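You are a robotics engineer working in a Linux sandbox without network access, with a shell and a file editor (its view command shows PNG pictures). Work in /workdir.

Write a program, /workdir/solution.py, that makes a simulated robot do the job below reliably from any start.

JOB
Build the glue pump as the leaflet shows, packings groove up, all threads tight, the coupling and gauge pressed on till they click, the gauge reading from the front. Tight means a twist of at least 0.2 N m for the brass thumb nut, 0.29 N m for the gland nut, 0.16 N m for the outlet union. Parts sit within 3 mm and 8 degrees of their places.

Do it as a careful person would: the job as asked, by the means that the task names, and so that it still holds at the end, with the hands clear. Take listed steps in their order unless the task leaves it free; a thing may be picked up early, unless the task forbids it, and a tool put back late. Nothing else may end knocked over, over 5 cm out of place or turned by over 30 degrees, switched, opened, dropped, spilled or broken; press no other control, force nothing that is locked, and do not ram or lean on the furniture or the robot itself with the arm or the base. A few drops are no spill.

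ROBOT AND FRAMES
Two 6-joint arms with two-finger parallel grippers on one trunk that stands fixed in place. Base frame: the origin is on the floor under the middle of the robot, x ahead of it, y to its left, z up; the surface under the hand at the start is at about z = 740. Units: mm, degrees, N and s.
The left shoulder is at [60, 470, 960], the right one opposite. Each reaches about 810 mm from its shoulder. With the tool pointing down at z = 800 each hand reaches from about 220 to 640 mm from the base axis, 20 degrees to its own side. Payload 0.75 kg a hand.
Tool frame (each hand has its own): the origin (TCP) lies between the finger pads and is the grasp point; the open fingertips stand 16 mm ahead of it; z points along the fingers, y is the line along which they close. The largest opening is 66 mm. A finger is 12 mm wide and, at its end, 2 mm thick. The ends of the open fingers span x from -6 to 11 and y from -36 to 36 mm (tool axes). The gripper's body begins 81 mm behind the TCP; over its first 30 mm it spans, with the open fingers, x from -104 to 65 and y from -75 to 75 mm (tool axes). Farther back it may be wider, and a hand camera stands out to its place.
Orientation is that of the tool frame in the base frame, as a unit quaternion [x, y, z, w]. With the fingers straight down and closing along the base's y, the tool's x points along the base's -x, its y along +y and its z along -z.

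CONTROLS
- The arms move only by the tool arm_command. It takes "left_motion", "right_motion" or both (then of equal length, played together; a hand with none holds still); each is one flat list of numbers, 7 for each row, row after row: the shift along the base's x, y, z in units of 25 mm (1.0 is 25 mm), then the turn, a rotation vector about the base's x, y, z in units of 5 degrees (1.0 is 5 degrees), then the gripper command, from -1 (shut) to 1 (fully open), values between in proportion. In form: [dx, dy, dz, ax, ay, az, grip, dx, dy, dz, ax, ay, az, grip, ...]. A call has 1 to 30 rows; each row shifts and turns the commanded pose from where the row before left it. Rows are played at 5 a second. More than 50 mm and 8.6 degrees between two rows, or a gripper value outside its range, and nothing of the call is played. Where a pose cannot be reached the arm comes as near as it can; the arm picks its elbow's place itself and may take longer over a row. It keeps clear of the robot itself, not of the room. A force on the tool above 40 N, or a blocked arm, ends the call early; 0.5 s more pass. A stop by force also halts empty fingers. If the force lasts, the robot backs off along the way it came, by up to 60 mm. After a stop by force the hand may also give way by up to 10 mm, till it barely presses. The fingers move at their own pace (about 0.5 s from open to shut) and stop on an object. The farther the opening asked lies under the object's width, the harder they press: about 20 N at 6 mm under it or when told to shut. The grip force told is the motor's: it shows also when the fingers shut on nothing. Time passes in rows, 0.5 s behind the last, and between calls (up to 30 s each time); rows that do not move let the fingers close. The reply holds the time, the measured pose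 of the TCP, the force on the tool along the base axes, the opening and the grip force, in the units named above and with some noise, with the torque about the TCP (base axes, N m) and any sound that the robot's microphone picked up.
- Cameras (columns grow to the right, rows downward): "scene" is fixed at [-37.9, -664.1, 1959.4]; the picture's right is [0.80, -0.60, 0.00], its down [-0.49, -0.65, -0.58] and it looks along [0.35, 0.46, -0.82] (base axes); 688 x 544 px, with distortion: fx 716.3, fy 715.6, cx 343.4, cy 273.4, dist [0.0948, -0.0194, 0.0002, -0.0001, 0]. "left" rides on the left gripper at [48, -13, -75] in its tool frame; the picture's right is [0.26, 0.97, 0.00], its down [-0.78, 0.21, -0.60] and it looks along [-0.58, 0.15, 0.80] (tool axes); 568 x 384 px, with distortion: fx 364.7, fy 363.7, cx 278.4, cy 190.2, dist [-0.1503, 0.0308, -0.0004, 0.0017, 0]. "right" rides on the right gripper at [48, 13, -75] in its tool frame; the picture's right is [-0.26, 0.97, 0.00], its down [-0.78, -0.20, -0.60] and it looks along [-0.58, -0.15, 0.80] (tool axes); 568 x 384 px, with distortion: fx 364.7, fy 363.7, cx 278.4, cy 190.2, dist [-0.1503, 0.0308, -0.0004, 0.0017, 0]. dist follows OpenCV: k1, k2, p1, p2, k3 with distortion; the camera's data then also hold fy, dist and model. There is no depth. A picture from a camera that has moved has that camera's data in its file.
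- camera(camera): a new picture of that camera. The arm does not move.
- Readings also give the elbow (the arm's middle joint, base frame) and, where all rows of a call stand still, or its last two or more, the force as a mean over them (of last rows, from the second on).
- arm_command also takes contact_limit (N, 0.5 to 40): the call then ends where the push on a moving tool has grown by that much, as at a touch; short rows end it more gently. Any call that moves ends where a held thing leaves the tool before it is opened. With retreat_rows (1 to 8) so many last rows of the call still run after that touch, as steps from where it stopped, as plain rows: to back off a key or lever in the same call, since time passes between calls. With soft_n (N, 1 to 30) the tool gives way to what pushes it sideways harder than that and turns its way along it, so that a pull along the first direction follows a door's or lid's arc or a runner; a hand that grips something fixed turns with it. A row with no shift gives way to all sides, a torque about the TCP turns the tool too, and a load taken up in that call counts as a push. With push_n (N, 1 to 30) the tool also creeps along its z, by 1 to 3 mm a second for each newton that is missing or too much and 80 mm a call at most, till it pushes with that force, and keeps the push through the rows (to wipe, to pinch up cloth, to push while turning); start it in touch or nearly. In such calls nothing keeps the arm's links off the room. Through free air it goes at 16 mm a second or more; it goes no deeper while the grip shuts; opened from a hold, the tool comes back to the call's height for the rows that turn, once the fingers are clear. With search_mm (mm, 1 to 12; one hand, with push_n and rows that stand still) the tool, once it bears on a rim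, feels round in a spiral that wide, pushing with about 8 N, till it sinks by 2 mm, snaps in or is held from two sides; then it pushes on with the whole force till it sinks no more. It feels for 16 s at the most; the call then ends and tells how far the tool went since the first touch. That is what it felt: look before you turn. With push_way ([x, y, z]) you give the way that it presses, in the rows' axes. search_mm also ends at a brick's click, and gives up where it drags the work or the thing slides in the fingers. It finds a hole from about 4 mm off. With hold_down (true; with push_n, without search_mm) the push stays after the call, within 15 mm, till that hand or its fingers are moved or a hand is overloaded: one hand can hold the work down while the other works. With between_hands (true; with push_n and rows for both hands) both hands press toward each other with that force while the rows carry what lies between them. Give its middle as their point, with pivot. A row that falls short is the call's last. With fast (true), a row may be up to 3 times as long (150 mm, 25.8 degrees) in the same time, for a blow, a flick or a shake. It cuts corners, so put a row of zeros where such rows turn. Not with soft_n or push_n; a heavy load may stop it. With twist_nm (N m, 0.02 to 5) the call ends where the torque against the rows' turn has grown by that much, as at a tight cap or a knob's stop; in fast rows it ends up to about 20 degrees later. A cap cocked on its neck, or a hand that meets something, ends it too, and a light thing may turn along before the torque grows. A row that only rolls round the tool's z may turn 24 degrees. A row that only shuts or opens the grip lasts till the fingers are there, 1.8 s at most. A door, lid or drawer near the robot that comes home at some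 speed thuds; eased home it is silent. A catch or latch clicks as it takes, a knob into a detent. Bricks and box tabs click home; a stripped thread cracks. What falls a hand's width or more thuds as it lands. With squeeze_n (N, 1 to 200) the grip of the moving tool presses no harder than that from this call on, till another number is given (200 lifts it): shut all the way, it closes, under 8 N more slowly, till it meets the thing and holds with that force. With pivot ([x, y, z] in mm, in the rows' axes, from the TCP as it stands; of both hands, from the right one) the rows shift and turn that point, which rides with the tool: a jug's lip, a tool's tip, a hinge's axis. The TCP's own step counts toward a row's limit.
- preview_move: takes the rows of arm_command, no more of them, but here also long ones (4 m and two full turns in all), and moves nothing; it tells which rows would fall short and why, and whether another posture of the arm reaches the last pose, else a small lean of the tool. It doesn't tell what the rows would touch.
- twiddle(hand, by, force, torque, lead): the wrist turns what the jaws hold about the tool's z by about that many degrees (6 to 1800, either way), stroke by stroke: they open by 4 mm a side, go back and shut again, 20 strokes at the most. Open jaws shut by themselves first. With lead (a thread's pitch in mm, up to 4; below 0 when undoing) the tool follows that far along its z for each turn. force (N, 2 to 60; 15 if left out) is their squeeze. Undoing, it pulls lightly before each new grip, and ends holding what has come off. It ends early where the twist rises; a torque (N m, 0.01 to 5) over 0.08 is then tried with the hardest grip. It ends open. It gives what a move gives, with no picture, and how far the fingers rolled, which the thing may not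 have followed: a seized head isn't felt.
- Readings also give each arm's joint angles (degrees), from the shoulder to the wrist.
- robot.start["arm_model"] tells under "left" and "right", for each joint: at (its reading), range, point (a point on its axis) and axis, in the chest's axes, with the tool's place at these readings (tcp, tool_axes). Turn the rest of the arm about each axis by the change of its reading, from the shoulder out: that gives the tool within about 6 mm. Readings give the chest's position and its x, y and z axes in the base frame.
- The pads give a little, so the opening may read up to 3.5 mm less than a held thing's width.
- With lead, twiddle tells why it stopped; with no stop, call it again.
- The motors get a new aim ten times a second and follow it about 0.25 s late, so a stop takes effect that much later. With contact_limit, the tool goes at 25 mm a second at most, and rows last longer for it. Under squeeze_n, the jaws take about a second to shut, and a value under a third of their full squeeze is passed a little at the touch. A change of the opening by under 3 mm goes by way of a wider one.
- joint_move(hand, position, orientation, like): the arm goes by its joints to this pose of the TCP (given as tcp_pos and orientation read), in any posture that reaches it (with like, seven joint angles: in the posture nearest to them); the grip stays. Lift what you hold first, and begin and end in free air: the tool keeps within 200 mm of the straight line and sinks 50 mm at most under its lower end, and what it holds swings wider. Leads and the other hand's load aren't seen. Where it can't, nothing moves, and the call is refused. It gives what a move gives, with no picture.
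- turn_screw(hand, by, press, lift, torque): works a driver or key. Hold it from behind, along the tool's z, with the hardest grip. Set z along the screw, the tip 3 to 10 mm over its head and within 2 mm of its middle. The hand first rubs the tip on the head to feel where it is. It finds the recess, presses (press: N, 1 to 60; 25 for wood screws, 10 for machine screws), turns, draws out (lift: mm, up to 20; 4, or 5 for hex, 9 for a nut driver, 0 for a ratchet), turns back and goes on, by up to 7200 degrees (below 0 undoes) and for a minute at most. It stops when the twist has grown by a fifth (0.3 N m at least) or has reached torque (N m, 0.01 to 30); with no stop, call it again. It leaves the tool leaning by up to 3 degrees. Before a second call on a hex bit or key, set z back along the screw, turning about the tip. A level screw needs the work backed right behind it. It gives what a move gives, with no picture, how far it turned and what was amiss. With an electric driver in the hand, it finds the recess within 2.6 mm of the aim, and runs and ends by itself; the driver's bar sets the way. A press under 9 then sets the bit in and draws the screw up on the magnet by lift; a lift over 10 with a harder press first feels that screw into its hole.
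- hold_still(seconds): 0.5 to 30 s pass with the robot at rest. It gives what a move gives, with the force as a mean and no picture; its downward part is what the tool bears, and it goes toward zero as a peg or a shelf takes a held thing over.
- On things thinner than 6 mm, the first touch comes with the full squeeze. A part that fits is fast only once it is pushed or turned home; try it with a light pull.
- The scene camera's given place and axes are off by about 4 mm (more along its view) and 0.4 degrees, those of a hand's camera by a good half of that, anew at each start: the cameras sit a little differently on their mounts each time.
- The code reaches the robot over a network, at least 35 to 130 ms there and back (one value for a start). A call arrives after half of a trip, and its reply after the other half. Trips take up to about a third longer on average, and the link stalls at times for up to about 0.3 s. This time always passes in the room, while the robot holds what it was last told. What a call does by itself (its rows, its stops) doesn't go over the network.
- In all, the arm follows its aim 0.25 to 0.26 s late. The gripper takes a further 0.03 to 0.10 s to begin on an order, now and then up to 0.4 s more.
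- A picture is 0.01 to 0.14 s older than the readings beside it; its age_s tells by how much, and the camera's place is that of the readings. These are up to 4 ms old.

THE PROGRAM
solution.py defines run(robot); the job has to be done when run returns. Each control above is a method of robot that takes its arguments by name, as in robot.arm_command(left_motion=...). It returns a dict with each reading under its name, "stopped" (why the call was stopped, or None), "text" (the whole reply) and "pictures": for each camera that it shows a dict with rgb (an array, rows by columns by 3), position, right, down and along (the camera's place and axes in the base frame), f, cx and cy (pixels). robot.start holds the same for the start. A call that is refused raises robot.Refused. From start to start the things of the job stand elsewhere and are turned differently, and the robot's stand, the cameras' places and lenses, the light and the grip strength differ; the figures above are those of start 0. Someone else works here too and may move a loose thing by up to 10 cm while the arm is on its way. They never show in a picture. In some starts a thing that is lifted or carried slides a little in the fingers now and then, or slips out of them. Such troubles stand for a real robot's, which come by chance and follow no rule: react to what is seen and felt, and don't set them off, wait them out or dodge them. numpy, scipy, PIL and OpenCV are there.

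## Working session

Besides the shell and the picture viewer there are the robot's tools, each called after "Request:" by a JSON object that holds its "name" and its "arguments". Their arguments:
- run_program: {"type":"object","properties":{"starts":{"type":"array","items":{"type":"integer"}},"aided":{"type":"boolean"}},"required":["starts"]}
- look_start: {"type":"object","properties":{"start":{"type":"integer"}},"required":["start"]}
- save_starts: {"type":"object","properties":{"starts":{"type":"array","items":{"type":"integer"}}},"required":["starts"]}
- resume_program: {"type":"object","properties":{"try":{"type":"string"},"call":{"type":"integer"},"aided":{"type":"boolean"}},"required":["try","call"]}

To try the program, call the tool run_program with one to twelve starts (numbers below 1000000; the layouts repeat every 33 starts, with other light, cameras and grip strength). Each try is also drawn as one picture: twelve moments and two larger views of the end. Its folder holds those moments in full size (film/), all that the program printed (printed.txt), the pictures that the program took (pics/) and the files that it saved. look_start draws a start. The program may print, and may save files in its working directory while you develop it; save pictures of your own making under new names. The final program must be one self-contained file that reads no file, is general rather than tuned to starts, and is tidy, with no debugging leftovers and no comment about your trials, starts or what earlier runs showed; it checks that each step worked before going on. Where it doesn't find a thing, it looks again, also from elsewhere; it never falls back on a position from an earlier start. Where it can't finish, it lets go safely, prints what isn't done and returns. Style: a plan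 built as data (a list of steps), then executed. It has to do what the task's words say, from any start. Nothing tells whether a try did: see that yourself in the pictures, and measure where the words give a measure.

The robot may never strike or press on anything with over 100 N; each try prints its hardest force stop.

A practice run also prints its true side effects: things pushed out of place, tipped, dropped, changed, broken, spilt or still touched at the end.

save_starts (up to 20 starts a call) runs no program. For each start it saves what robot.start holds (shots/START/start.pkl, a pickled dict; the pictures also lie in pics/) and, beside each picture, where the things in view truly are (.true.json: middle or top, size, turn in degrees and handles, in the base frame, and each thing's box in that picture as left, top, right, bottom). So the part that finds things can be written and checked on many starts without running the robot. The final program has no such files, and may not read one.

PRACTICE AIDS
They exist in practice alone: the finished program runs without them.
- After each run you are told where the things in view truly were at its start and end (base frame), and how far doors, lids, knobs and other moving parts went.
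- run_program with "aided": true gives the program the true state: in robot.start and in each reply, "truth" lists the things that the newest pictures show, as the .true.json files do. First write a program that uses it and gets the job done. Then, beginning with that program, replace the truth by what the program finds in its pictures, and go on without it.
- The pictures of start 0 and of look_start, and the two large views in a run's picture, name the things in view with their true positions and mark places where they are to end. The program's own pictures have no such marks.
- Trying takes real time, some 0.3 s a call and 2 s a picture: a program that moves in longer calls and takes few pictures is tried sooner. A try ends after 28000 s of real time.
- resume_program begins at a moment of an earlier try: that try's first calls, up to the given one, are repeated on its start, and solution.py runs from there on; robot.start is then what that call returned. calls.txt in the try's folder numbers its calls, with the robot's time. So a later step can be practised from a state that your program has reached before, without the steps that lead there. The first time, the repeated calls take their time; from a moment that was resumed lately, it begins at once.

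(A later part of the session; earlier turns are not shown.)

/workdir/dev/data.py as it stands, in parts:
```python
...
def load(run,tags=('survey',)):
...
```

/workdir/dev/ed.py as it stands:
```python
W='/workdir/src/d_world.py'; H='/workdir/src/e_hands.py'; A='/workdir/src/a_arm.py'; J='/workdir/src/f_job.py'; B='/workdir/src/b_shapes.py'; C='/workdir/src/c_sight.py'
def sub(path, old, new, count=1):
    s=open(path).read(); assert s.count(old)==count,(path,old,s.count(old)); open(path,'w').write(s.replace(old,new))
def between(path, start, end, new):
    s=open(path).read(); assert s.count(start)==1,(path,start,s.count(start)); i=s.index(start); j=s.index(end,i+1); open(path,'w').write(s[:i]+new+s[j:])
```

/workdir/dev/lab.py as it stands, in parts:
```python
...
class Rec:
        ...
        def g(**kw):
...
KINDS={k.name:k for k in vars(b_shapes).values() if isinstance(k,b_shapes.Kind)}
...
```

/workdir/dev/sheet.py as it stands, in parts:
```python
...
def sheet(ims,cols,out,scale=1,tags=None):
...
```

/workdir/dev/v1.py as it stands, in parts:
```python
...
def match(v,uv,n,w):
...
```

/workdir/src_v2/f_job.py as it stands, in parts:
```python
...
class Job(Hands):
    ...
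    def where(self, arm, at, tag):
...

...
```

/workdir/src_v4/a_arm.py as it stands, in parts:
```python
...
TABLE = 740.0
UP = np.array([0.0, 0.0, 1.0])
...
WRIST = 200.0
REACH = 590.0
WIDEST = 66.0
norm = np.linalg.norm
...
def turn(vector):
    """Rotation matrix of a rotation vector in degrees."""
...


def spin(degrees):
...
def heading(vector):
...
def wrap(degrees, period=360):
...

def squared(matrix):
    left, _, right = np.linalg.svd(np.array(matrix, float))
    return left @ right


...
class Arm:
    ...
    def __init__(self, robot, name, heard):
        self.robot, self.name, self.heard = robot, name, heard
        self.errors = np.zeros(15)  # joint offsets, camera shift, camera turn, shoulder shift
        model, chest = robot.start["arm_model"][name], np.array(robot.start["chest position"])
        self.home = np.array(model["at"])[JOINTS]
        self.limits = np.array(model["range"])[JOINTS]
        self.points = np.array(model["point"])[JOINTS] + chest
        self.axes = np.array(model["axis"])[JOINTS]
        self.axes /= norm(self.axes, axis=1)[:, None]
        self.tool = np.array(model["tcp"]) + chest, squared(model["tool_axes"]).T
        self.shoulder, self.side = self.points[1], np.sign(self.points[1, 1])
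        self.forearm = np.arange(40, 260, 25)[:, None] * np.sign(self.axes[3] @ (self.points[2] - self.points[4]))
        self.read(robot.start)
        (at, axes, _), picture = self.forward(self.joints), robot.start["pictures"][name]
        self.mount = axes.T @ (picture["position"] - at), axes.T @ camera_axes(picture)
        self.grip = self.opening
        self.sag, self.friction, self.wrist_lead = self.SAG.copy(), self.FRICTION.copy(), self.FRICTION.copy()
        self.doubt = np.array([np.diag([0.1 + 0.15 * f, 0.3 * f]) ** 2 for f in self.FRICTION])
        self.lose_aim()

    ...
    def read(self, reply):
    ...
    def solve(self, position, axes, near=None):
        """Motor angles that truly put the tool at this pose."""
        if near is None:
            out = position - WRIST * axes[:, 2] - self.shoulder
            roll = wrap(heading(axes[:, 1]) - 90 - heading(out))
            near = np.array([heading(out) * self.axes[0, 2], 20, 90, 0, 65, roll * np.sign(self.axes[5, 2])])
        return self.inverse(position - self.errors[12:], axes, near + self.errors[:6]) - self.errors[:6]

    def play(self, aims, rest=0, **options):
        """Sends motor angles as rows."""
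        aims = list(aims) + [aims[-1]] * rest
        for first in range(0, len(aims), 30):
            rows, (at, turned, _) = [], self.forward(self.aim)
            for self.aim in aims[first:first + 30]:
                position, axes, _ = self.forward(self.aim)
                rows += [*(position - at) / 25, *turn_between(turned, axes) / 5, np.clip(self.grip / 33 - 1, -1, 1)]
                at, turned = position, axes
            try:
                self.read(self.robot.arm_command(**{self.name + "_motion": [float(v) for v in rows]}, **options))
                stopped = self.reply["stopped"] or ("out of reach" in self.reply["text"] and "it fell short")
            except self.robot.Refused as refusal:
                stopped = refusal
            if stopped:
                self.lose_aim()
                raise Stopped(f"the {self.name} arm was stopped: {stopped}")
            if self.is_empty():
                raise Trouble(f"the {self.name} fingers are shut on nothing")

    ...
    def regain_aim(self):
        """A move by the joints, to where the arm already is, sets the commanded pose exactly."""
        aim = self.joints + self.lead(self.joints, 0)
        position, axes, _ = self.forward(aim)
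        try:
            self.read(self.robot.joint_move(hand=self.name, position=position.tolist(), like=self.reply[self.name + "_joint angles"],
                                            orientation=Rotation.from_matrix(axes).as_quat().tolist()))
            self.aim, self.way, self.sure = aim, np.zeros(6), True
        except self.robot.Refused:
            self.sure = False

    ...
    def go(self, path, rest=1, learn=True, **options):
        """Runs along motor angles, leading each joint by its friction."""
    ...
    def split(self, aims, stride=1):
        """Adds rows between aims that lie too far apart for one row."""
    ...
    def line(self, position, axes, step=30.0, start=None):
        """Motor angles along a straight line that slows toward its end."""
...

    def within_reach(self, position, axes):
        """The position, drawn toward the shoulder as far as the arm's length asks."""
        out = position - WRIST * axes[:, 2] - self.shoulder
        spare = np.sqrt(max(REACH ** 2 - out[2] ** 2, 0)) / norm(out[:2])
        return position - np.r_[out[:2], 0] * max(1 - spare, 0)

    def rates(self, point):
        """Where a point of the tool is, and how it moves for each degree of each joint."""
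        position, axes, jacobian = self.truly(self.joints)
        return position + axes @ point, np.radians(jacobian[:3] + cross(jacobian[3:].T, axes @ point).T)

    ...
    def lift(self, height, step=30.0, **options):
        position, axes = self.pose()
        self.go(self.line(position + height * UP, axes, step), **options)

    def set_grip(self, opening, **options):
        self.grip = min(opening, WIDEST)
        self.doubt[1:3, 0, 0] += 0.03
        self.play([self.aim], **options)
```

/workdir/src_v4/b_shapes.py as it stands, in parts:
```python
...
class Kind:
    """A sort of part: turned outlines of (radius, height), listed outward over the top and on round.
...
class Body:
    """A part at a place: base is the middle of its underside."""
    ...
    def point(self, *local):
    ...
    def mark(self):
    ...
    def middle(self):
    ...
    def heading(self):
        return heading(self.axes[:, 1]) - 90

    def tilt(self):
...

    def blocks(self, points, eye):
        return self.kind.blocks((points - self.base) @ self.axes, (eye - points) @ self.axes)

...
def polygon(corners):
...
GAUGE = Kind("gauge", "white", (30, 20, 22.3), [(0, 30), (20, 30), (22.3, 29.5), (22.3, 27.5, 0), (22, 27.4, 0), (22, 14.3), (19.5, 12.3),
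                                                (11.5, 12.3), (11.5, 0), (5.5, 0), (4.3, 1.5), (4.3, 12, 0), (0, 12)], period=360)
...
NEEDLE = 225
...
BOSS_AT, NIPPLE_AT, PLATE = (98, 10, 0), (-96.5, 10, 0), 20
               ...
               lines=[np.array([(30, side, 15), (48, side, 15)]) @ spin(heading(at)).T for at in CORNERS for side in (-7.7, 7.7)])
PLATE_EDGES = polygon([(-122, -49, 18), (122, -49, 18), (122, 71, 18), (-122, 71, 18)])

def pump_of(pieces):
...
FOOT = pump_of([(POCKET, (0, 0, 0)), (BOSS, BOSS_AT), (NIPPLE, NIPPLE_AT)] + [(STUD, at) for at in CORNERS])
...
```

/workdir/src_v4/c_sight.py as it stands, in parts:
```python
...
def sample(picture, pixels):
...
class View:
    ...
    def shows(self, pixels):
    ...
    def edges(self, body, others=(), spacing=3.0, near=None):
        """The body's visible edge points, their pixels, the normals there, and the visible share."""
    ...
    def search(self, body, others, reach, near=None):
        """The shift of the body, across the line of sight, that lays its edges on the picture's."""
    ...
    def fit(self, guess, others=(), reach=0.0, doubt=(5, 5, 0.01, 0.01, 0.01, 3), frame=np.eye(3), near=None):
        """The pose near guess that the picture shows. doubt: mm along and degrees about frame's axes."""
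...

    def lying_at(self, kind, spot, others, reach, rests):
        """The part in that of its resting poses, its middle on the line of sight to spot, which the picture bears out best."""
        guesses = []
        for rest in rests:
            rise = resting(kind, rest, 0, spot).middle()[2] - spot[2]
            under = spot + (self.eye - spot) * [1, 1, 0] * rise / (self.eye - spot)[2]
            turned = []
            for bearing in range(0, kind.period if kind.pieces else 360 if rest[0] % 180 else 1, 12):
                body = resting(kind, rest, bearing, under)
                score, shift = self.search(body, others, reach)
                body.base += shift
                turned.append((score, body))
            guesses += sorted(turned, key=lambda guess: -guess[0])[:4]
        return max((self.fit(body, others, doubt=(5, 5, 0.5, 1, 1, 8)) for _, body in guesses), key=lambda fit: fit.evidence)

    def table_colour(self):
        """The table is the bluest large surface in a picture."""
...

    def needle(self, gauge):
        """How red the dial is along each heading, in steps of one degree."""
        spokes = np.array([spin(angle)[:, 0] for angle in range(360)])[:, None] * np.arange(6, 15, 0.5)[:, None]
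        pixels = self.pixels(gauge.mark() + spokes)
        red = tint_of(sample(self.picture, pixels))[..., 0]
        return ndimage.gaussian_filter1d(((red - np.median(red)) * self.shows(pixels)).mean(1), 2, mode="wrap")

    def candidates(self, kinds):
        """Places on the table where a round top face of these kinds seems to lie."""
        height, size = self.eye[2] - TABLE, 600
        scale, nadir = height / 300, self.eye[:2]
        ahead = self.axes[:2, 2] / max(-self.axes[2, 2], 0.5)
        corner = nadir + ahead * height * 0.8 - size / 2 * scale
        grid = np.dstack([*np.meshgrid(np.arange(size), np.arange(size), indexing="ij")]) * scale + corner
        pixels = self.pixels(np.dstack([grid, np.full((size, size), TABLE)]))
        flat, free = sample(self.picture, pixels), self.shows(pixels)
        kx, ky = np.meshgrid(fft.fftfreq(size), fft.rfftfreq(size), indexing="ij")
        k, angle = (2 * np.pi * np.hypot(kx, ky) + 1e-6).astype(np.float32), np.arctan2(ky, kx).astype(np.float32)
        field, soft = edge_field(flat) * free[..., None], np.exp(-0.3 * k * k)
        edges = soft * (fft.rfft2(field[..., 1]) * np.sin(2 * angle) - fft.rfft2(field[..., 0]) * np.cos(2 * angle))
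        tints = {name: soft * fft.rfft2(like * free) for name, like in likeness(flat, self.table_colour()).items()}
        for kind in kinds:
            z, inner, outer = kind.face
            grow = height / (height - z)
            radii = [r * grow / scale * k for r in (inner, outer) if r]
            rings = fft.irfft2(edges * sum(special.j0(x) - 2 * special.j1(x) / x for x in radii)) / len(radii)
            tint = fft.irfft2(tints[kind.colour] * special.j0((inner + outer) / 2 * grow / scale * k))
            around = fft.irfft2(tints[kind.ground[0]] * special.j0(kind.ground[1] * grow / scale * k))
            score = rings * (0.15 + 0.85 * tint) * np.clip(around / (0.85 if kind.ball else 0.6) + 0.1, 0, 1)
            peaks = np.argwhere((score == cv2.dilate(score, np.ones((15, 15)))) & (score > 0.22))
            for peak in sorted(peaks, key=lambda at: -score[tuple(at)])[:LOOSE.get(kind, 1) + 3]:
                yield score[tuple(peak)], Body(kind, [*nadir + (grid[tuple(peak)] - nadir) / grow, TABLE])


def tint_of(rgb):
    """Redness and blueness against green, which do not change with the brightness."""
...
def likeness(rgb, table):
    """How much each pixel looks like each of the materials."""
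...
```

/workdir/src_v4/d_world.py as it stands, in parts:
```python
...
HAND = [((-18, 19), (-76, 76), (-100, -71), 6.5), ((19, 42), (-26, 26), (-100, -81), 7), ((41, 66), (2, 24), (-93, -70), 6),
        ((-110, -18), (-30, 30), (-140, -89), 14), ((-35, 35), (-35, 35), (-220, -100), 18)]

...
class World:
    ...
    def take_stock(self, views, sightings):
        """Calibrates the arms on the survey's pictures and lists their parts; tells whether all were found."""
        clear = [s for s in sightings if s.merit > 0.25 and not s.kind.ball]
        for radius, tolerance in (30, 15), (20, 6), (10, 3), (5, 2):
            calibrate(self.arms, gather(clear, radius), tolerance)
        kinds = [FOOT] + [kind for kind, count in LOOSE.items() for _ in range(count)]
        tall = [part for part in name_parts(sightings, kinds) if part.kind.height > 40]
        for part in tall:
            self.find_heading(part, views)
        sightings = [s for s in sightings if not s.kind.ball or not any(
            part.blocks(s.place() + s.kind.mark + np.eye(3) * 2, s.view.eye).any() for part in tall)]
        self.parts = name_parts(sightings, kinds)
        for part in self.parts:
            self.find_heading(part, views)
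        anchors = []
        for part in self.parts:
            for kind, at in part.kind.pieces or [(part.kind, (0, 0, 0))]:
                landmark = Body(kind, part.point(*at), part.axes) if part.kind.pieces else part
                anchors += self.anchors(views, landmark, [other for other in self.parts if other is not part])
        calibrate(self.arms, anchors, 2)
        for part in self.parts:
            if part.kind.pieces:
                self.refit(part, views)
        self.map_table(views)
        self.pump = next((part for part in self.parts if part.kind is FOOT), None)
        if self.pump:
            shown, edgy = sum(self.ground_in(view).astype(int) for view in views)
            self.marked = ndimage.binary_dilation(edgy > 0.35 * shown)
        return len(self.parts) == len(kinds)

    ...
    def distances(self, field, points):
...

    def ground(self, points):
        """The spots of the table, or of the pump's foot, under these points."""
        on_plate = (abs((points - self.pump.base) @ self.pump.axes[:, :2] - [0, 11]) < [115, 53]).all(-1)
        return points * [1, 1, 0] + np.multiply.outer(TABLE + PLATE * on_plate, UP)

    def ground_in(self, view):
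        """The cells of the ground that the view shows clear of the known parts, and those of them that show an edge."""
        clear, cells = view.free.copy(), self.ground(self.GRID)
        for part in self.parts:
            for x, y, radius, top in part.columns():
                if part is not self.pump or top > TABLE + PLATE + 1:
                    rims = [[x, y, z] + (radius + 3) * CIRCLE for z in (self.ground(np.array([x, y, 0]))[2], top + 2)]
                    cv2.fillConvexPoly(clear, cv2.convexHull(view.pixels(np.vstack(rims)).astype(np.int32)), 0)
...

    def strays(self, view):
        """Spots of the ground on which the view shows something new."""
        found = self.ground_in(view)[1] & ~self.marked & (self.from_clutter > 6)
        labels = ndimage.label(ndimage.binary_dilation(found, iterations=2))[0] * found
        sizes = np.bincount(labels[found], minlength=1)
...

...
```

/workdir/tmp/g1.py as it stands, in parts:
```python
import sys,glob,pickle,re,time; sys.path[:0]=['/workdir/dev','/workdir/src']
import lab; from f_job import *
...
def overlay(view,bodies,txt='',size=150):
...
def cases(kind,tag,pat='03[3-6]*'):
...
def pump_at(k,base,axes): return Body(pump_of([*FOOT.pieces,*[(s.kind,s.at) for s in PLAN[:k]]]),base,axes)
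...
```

```bash
cd /workdir; cat > tmp/p1.py <<'E'
import sys; sys.path[:0]=['/workdir/dev']
from ed import *
# ---- arm
sub(A,"REACH = 590.0","REACH = 585.0")
sub(A,'''def squared(matrix):''','''def bearing_of(axes):
    return heading(axes[:, 1]) - 90


def lean_of(axes):
    return np.degrees(np.arcsin(-axes[2, 0]))


def squared(matrix):''')
sub(A,"roll = wrap(heading(axes[:, 1]) - 90 - heading(out))","roll = wrap(bearing_of(axes) - heading(out))")
sub(A,"        self.grip = self.opening\n","        self.grip, self.rows = self.opening, 0\n")
sub(A,'''        aims = list(aims) + [aims[-1]] * rest
''','''        aims = np.clip(list(aims) + [aims[-1]] * rest, self.limits[:, 0] + 1, self.limits[:, 1] - 1)
        self.rows += len(aims)
''')
sub(A,'''        """A move by the joints, to where the arm already is, sets the commanded pose exactly."""
''','''        """A move by the joints, to where the arm already is, sets the commanded pose exactly; many rows let it drift."""
        if self.sure and self.rows < 100:
            return
''')
sub(A,"self.aim, self.way, self.sure = aim, np.zeros(6), True","self.aim, self.way, self.sure, self.rows = aim, np.zeros(6), True, 0")
between(A,"    def within_reach(","    def rates(",'''    def within_reach(self, position, axes, reach=REACH):
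        """The position, drawn toward the shoulder as far as the arm's length asks."""
        out = position - WRIST * axes[:, 2] - self.shoulder
        spare = np.sqrt(max(reach ** 2 - out[2] ** 2, 0)) / norm(out[:2])
        return position - np.r_[out[:2], 0] * max(1 - spare, 0)

''')
sub(A,"self.go(self.line(position + height * UP, axes, step), **options)","self.go(self.line(self.within_reach(position + height * UP, axes, REACH + 10), axes, step), **options)")
sub(A,'''        self.doubt[1:3, 0, 0] += 0.03
        self.play([self.aim], **options)''','''        self.play([self.aim], **options)

    def expect_new_load(self):
        self.doubt[1:3, 0, 0] += 0.06''')
sub(B,"return heading(self.axes[:, 1]) - 90","return bearing_of(self.axes)")
sub(B,'''    def blocks(self, points, eye):''','''    def turned(self, vector, pivot):
        return Body(self.kind, pivot + turn(vector) @ (self.base - pivot), turn(vector) @ self.axes)

    def blocks(self, points, eye):''')
sub(B,'''PLATE_EDGES = polygon([(-122, -49, 18), (122, -49, 18), (122, 71, 18), (-122, 71, 18)])''',
'''PLATE_MIDDLE, PLATE_HALF = np.array([0, 11, 18]), np.array([122, 60])
PLATE_EDGES = polygon([PLATE_MIDDLE + [*PLATE_HALF * corner, 0] for corner in ((-1, -1), (1, -1), (1, 1), (-1, 1))])''')
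# ---- sight
between(C,"    def needle(","    def candidates(",'''    def needle(self, gauge):
        """How red the dial is along each heading, in steps of one degree, on a line through or beside its middle."""
        lines = np.dstack(np.meshgrid(np.arange(2, 17, 0.5), np.arange(-2, 2.1, 0.4), 0))
        pixels = self.pixels(gauge.mark() + np.array([lines @ spin(angle).T for angle in range(360)]))
        red = tint_of(sample(self.picture, pixels))[..., 0]
        return ndimage.gaussian_filter1d(((red - np.median(red)) * self.shows(pixels)).mean(2).max(1), 2, mode="wrap")

    def plate_near(self, pump):
        """The pump, shifted and turned so that its plate covers the most green and the least table."""
        grid = np.dstack(np.meshgrid(np.arange(-190, 191, 2), np.arange(-130, 131, 2), 0)) + PLATE_MIDDLE
        table, choices, (wide, deep) = self.table_colour(), [], PLATE_HALF // 2
        for angle in range(-32, 33, 2):
            axes = spin(angle) @ pump.axes
            pixels = self.pixels(pump.base + grid @ axes.T)
            like = likeness(sample(self.picture, pixels), table)
            cover = cv2.blur((like["green"] - like["table"]) * self.shows(pixels), (2 * wide + 1, 2 * deep + 1))[deep:-deep, wide:-wide]
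            shift = grid[deep:-deep, wide:-wide].reshape(-1, 3)[cover.argmax()] - PLATE_MIDDLE
            choices.append((cover.max(), Body(pump.kind, pump.base + axes @ shift, axes)))
        return max(choices, key=lambda choice: choice[0])[1]

''')
sub(C,'''    def lying_at(self''','''    def best_fit(self, guesses, others=(), **options):
        return max((self.fit(guess, others, **options) for guess in guesses), key=lambda fit: fit.support)

    def lying_at(self''')
# ---- world
sub(W,'''        ((-110, -18), (-30, 30), (-140, -89), 14),''','''        ((-24, 24), (-58, 58), (-100, -84), 7), ((-30, 30), (-44, 44), (-110, -94), 9), ((-40, -18), (-22, 22), (-100, -82), 7),
        ((-110, -18), (-30, 30), (-140, -89), 14),''')
sub(W,'''            self.marked = ndimage.binary_dilation(edgy > 0.35 * shown)
''','''            self.marked, self.surveyed = ndimage.binary_dilation(edgy > 0.35 * shown), copy.deepcopy((self.pump.base, self.pump.axes))
''')
between(W,"    def ground(self, points):","    def ground_in(",'''    def from_plate(self, points):
        """How far outside the edge of the pump's plate these points lie."""
        return (abs((points - self.pump.point(*PLATE_MIDDLE)) @ self.pump.axes[:, :2]) - PLATE_HALF).max(-1)

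    def ground(self, points):
        """The spots of the table, or of the pump's foot, under these points."""
        return points * [1, 1, 0] + np.multiply.outer(TABLE + PLATE * (self.from_plate(points) < -7), UP)

''')
sub(W,'''        found = self.ground_in(view)[1] & ~self.marked & (self.from_clutter > 6)
''','''        (base, axes), cells = self.surveyed, self.GRID.reshape(-1, 3)
        cells = np.where(self.from_plate(cells)[:, None] < 20, base + (cells - self.pump.base) @ self.pump.axes @ axes.T, cells)
        marked = self.distances(self.marked * 1.0, cells).reshape(self.marked.shape) > 0.5
        found = self.ground_in(view)[1] & ~marked & (self.from_clutter > 6)
''')
E
python3 tmp/p1.py; cat > tmp/g2.py <<'E'
import sys; sys.path[:0]=['/workdir/tmp']
from g1 import *
ims=[]
for tag in 'inspect','pick','held':
  for d,n,l,v,bs in cases(GAUGE,tag):
    b=Body(GAUGE,*bs[0][1:]); others=[]
    if tag=='inspect':
        pump=pump_at(18,*bs[1][1:]); others=[pump]
        f=v.best_fit([Body(GAUGE,pump.point(*NIPPLE_AT[:2],z)) for z in(26,30,34)],others,reach=4,doubt=(2.5,2.5,2,2,2,1))
    else: f=b
    h=wrap(np.argmax(v.needle(f))-NEEDLE); m=re.search(r'y(-?\d+)\)',l)
    foot=re.findall(r'foot[^\n]*',open(f'/workdir/runs/{d}/printed.txt').read())
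    print(d,n,tag,f"s{f.support:.2f} old={b.heading():.0f} new={h:.0f} true={m and m[1]}",*( [f'pump={pump.heading():.1f}',(f.base-pump.point(*NIPPLE_AT[:2],26)).round(1),f't{f.tilt():.0f}'] if others else []))
    if tag=='inspect': ims.append(overlay(v,[f,pump],d[4:],70))
sheet(ims[:40],8,'/workdir/tmp/a.jpg',1)
E
OMP_NUM_THREADS=1 python3 tmp/g2.py | grep -v None
```

```text
036_start35 137 inspect s0.73 old=-115 new=-123 true=-123 pump=-126.3 [-0.2  2.1  0.8] t0
036_start35 139 inspect s0.68 old=-123 new=-130 true=-130 pump=-125.6 [-0.4  2.5 -1.5] t0
036_start35 141 inspect s0.72 old=-122 new=-130 true=-130 pump=-125.6 [-0.2  2.7 -1.4] t0
036_start35 143 inspect s0.69 old=-125 new=-133 true=-133 pump=-125.7 [-0.4  2.6 -1.5] t0
036_start35 145 inspect s0.70 old=-125 new=-132 true=-133 pump=-125.6 [-0.1  2.8 -1.4] t0
036_start35 147 inspect s0.72 old=-125 new=-132 true=-133 pump=-125.7 [-0.7  2.4 -1.2] t1
036_start57 138 inspect s0.77 old=-87 new=-89 true=-89 pump=-85.0 [ 0.3  0.5 -1.9] t0
036_start57 140 inspect s0.77 old=-85 new=-87 true=-86 pump=-84.8 [ 1.1 -0.3 -0.9] t0
036_start35 133 pick s0.00 old=-45 new=-43 true=-43
036_start57 134 pick s0.00 old=-194 new=162 true=161
```

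```bash
cd /workdir; OMP_NUM_THREADS=1 python3 tmp/g2.py | grep None | grep inspect; for d in runs/036_start{1,4,9,26,31,35,57,60}; do ls $d | tr '\n' ' ' | head -c 300; echo; break; done
```

```text
036_start1 132 inspect s0.79 old=-89 new=-97 true=None pump=-94.4 [-1.3  1.8 -0.7] t0
036_start1 134 inspect s0.80 old=-96 new=-100 true=None pump=-94.3 [-1.4  1.9 -1.5] t0
036_start11 153 inspect s0.78 old=-71 new=-72 true=None pump=-74.1 [-0.1 -1.3  0.4] t0
036_start11 155 inspect s0.78 old=-73 new=-75 true=None pump=-74.6 [-1.2 -0.4 -1.2] t1
036_start16 112 inspect s0.62 old=90 new=92 true=None pump=88.6 [-0.0  0.8  1.4] t0
036_start16 114 inspect s0.63 old=90 new=93 true=None pump=87.6 [1.9 1.0 0.0] t0
036_start26 142 inspect s0.83 old=-64 new=-71 true=None pump=-74.7 [-2.1  1.7 -1.1] t0
036_start26 144 inspect s0.81 old=-75 new=-79 true=None pump=-74.7 [-2.2  1.2 -2.0] t0
036_start26 146 inspect s0.81 old=-79 new=-79 true=None pump=-74.8 [-1.2  0.8 -1.2] t1
036_start26 148 inspect s0.83 old=-74 new=-79 true=None pump=-75.1 [-2.1  1.2 -2.1] t0
036_start26 150 inspect s0.84 old=-74 new=-79 true=None pump=-74.9 [-2.2  1.0 -2.1] t0
036_start31 126 inspect s0.66 old=-87 new=-90 true=None pump=-90.0 [ 0.6  2.3 -0.1] t1
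036_start31 128 inspect s0.66 old=-88 new=-92 true=None pump=-90.0 [ 1.1  1.9 -0.3] t1
036_start4 138 inspect s0.74 old=-83 new=-91 true=None pump=-90.9 [-1.6  1.9 -1.0] t0
036_start4 140 inspect s0.73 old=-92 new=-96 true=None pump=-90.9 [-1.7  2.1 -1.7] t0
036_start4 142 inspect s0.81 old=-96 new=-96 true=None pump=-90.9 [-0.2  0.8 -0.7] t0
036_start4 144 inspect s0.72 old=-90 new=-96 true=None pump=-90.9 [-1.6  1.8 -1.9] t0
036_start4 146 inspect s0.75 old=-96 new=-96 true=None pump=-91.1 [-1.1  0.5 -0.2] t0
036_start4 148 inspect s0.73 old=-87 new=-93 true=None pump=-90.9 [-1.9  1.7 -1.8] t0
036_start4 150 inspect s0.80 old=-93 new=-93 true=None pump=-91.2 [-1.6  0.6 -0.8] t0
036_start51 31 inspect s0.65 old=-265 new=97 true=None pump=-269.1 [-0.5 -1.2  1.0] t0
036_start51 33 inspect s0.66 old=-269 new=93 true=None pump=-269.2 [ 1.0  0.3 -1.4] t0
036_start60 137 inspect s0.73 old=-83 new=-90 true=None pump=-90.8 [-1.3  1.9 -0.8] t0
036_start60 139 inspect s0.72 old=-89 new=-97 true=None pump=-90.6 [-1.4  1.8 -1.2] t0
036_start60 141 inspect s0.74 old=-90 new=-97 true=None pump=-90.5 [-1.2  1.4 -1.5] t0
036_start60 143 inspect s0.72 old=-89 new=-97 true=None pump=-90.8 [-1.4  1.8 -1.5] t0
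036_start9 143 inspect s0.79 old=-183 new=178 true=None pump=-184.7 [0.2 0.4 0.3] t0
036_start9 145 inspect s0.78 old=-182 new=179 true=None pump=-184.6 [ 0.6  0.0 -0.7] t0
calls.txt cp_1.pkl cp_10.pkl cp_11.pkl cp_12.pkl cp_13.pkl cp_14.pkl cp_15.pkl cp_16.pkl cp_17.pkl cp_18.pkl cp_19.pkl cp_2.pkl cp_3.pkl cp_4.pkl cp_5.pkl cp_6.pkl cp_7.pkl cp_8.pkl cp_9.pkl film film.png follow.txt notes.txt ov pics printed.txt replies.txt solution.py 
```

View /workdir/tmp/a.jpg

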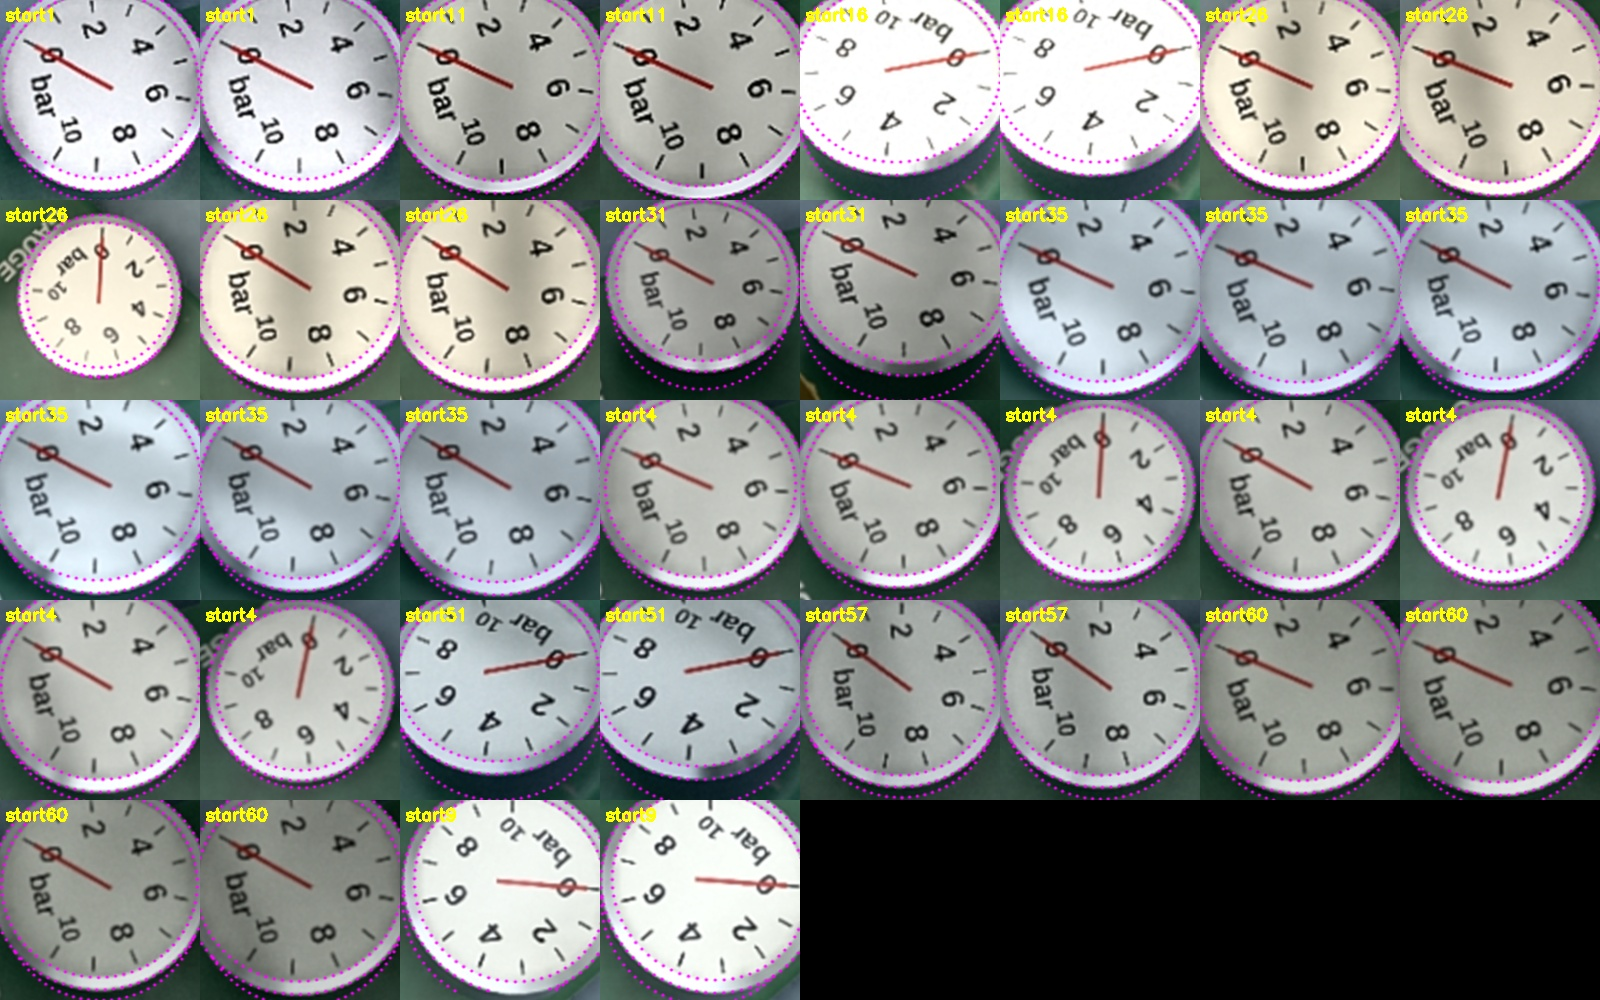

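```bash
cd /workdir; cat > tmp/g3.py <<'E'
import sys; sys.path[:0]=['/workdir/tmp']
from g1 import *
from collections import defaultdict
R=defaultdict(list); offs=np.arange(-5,5.01,.25)
for d in sorted(glob.glob('/workdir/runs/036*')):
    k=0
    for l in open(d+'/notes.txt'):
        if 'DONE' in l: k+=1
        if re.match(r'\d+ pump \[',l) and k in (0,1,2,3,4,5,16,17,18) and float(re.search(r' s(\S+) ',l)[1])>.45:
            n=int(l.split('#')[-1]); t,v,bs=pickle.load(open(f'{d}/ov/{n:03d}.pkl','rb')); full=pump_at(k,*bs[0][1:])
            part=Body(lab.KINDS[bs[1][0]],*bs[1][1:])
            bare=Body(Kind('x','steel',POCKET.face,pieces=full.kind.pieces),full.base,full.axes); f=v.fit(bare,[part],doubt=(3,3,2,.01,.01,1))
            if f.support<.45 or f.evidence<40: continue
            for name,(a,b,out) in dict(x0=((-122,-40),(-122,62),(-1,0)),x1=((122,-40),(122,62),(1,0)),y0=((-112,-49),(112,-49),(0,-1)),y1=((-112,71),(112,71),(0,1))).items():
                P=np.c_[np.linspace(a,b,40),np.full(40,18.)]; o=f.axes@[*out,0]; W0=f.base+P@f.axes.T
                ok=v.shows(v.pixels(W0))&~f.blocks(W0,v.eye)&~part.blocks(W0,v.eye)
                if ok.sum()<10: continue
                W0=W0[ok]; sight=(v.eye-W0.mean(0)); slope=(sight@o)/sight[2]
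                S=sample(v.picture,v.pixels(W0+offs[:,None,None]*o)).mean(1); g=norm(S[2:]-S[:-2],axis=1)
                R[name].append((slope,offs[1:-1][g.argmax()],g.max()))
for n,r in R.items():
    r=np.array(r); print(n,len(r))
    for lo,hi in (-3,-.9),(-.9,-.6),(-.6,-.3),(-.3,0),(0,.3),(.3,2):
        m=(r[:,0]>lo)&(r[:,0]<=hi)&(r[:,2]>6)
        if m.sum()>1: print('  slope',lo,hi,m.sum(),np.percentile(r[m,1],[20,50,80]))
E
OMP_NUM_THREADS=1 python3 tmp/g3.py; grep -h -A8 '"pump foot"' shots/0/pics/*scene*.true.json | tr -d ' \n' | head -c 400
```

```text
x1 77
  slope -3 -0.9 20 [-0.0  0.2  0.5]
  slope -0.9 -0.6 12 [-0.2  0.2  0.5]
  slope -0.6 -0.3 23 [0.0 0.2 0.5]
  slope -0.3 0 8 [0.6 0.8 0.8]
  slope 0 0.3 12 [-1.3  0.8  3.5]
y0 104
  slope -3 -0.9 3 [-1.2 -1.2 -0.9]
  slope -0.9 -0.6 7 [-1.9 -1.8 -1.8]
  slope -0.6 -0.3 33 [-1.5 -1.2 -1.0]
  slope -0.3 0 41 [-1.2 -0.8 -0.5]
  slope 0 0.3 17 [-0.2  1.8  2.5]
y1 92
  slope -3 -0.9 6 [1.8 2.8 3.0]
  slope -0.9 -0.6 29 [2.2 2.5 3.0]
  slope -0.6 -0.3 35 [2.2 2.5 2.8]
  slope -0.3 0 19 [2.2 2.5 2.9]
  slope 0 0.3 3 [3.9 4.0 4.3]
x0 65
  slope -3 -0.9 13 [-0.4 -0.2  0.0]
  slope -0.9 -0.6 28 [-0.6 -0.2 -0.1]
  slope -0.6 -0.3 18 [-0.8 -0.6 -0.2]
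  slope -0.3 0 4 [-3.3 -1.6 -0.2]
{"time_s":0.0,"things":[{"name":"pumpfoot","centre":[428.0,12.0,800.0],"size":[244.0,122.0,121.0],"yaw":23.0,"tilt":0,"foot_top_z":[740.0,861.0],"box":[302,232,379,344]},{"name":"ceramicvalveseat","centre":[567.0,199.0,748.0],"size":[30.0,30.0,16.0],"yaw":9.0,"tilt":0,"foot_top_z":[740.0,756.0]},{"name":"largesteelball","centre":[553.0,151.0,749.0],"size":[19.0,19.0,19.0],"yaw":-56.0,"tilt":0,"foo
```

```bash
cd /workdir; sed -i 's/np.array(\[0, 11, 18\]), np.array(\[122, 60\])/np.array([0, 13, 18]), np.array([122, 61])/' src/b_shapes.py; cat > tmp/g4.py <<'E'
import sys; sys.path[:0]=['/workdir/tmp']
from g1 import *
from collections import defaultdict
R=defaultdict(list)
for d in sorted(glob.glob('/workdir/runs/036*')):
    k=0
    for l in open(d+'/notes.txt'):
        if 'DONE' in l: k+=1
        if re.match(r'\d+ pump \[',l) and k in (0,1,2,3,4,5,16,17,18) and float(re.search(r' s(\S+) ',l)[1])>.4:
            n=int(l.split('#')[-1]); t,v,bs=pickle.load(open(f'{d}/ov/{n:03d}.pkl','rb')); full=pump_at(k,*bs[0][1:])
            part=Body(lab.KINDS[bs[1][0]],*bs[1][1:]); P=full.kind.pieces
            for i in range(6):
                rest=Body(pump_of(P[:i]+P[i+1:]),full.base,full.axes); b=Body(P[i][0],full.point(*P[i][1]),full.axes)
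                if v.edges(b,[rest,part],4)[3]<.6: continue
                f=v.fit(rest,[part,b],doubt=(3,3,1.5,.01,.01,1))
                if f.support<.45 or f.evidence<30: continue
                g=v.fit(Body(b.kind,f.point(*P[i][1]),f.axes),[f,part],reach=2,doubt=(3,3,.01,.01,.01,.01))
                if g.support>.45: R[i].append((g.base-f.point(*P[i][1]))@f.axes)
for i,r in sorted(R.items()): print(FOOT.pieces[i][0].name,FOOT.pieces[i][1],len(r),np.percentile(np.array(r)[:,:2],[20,50,80],axis=0).T.round(2).tolist())
E
OMP_NUM_THREADS=1 python3 tmp/g4.py; OMP_NUM_THREADS=1 python3 - <<'E'
import sys; sys.path[:0]=['/workdir/tmp']
from g1 import *
for d,n,l,v,bs in cases(GAUGE,'inspect'):
    b=Body(GAUGE,*bs[0][1:]); pump=pump_at(18,*bs[1][1:]); pump=v.fit(Body(pump.kind,[*pump.base[:2],740],pump.axes),[b],7,(3,3,1.5,.01,.01,.8))
    f=v.best_fit([Body(GAUGE,pump.point(*NIPPLE_AT[:2],z)) for z in(26,30,34)],[pump],reach=4,doubt=(2.5,2.5,2,2,2,1))
    print(d,n,f'{pump.support:.2f} {pump.heading():.1f} z{pump.base[2]:.1f}',((f.base-pump.point(*NIPPLE_AT[:2],26))@pump.axes).round(1))
E
```

```text
pocket (0, 0, 0) 43 [[-0.26, 0.18, 0.55], [-0.15, 0.19, 0.5]]
outlet boss (98, 10, 0) 63 [[-0.9, -0.7, -0.41], [-0.28, -0.03, 0.29]]
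gauge nipple (-96.5, 10, 0) 54 [[-0.34, -0.03, 0.3], [-0.51, -0.03, 0.26]]
stud [ 0.0 58.0  0.0] 63 [[-0.19, 0.09, 0.32], [0.07, 0.48, 0.73]]
stud [-50.2 -29.0   0.0] 59 [[-0.45, -0.23, 0.02], [-0.33, -0.15, 0.28]]
stud [ 50.2 -29.0   0.0] 58 [[-0.0, 0.23, 0.5], [-0.34, -0.11, 0.11]]
036_start1 132 0.73 -94.4 z738.6 [-0.4  0.1  2.4]
036_start1 134 0.74 -94.4 z738.5 [-0.5  0.0  1.4]
036_start11 153 0.46 -75.0 z738.8 [-0.6  0.8  1.6]
036_start11 155 0.67 -75.1 z739.1 [-0.8  0.4  0.6]
036_start16 112 0.41 87.8 z739.2 [ 0.2 -0.4  1.8]
036_start16 114 0.41 87.7 z739.0 [-0.0 -0.6  0.6]
036_start26 142 0.63 -74.9 z738.9 [-1.2  0.3  1.0]
036_start26 144 0.73 -74.8 z738.5 [-0.8 -0.1  0.4]
036_start26 146 0.63 -74.8 z739.1 [-1.1 -0.7 -1.1]
036_start26 148 0.65 -75.0 z738.8 [-0.9  0.0 -0.1]
036_start26 150 0.62 -75.0 z738.9 [-0.9 -0.0 -0.1]
036_start31 126 0.70 -90.1 z740.2 [-2.2  0.5 -0.4]
036_start31 128 0.67 -90.0 z739.8 [-2.0  0.8 -0.7]
036_start35 137 0.51 -126.1 z738.9 [-0.9 -0.2  1.9]
036_start35 139 0.66 -125.6 z738.6 [-0.8 -0.0  1.2]
036_start35 141 0.51 -125.6 z738.4 [-1.1  0.0  1.0]
036_start35 143 0.58 -125.7 z738.4 [-0.7 -0.1  1.3]
036_start35 145 0.26 -125.6 z739.6 [2.1 0.5 0.4]
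036_start35 147 0.56 -125.7 z738.6 [-0.6 -0.2  1.4]
036_start4 138 0.65 -91.0 z738.5 [-1.1  0.2  1.1]
036_start4 140 0.63 -91.0 z738.4 [-0.8 -0.0  1.1]
036_start4 142 0.47 -90.8 z738.8 [-0.9 -0.1 -0.5]
036_start4 144 0.65 -91.0 z738.6 [-1.1  0.2  0.1]
036_start4 146 0.47 -90.9 z739.1 [-0.7  0.0  0.1]
036_start4 148 0.57 -91.0 z738.6 [-1.1 -0.0  0.3]
036_start4 150 0.46 -90.7 z738.9 [-0.8 -0.3 -0.5]
036_start51 31 0.22 -269.3 z740.0 [-1.5 -0.8  1.4]
036_start51 33 0.26 -269.2 z739.4 [-0.2 -0.5  0.6]
036_start57 138 0.37 -86.4 z738.7 [-0.7  0.3  0.5]
036_start57 140 0.34 -85.0 z739.2 [ 0.5  1.4 -0.6]
036_start60 137 0.47 -90.9 z738.7 [-1.3  0.3  1.8]
036_start60 139 0.49 -90.6 z738.5 [-1.0  0.3  1.2]
036_start60 141 0.44 -90.6 z738.3 [-0.2  0.5  0.9]
036_start60 143 0.43 -90.8 z738.5 [-0.8  0.3  1.1]
036_start9 143 0.51 -184.6 z739.7 [-0.1 -0.7  0.3]
036_start9 145 0.50 -184.6 z739.8 [-0.5 -0.4 -0.6]
```

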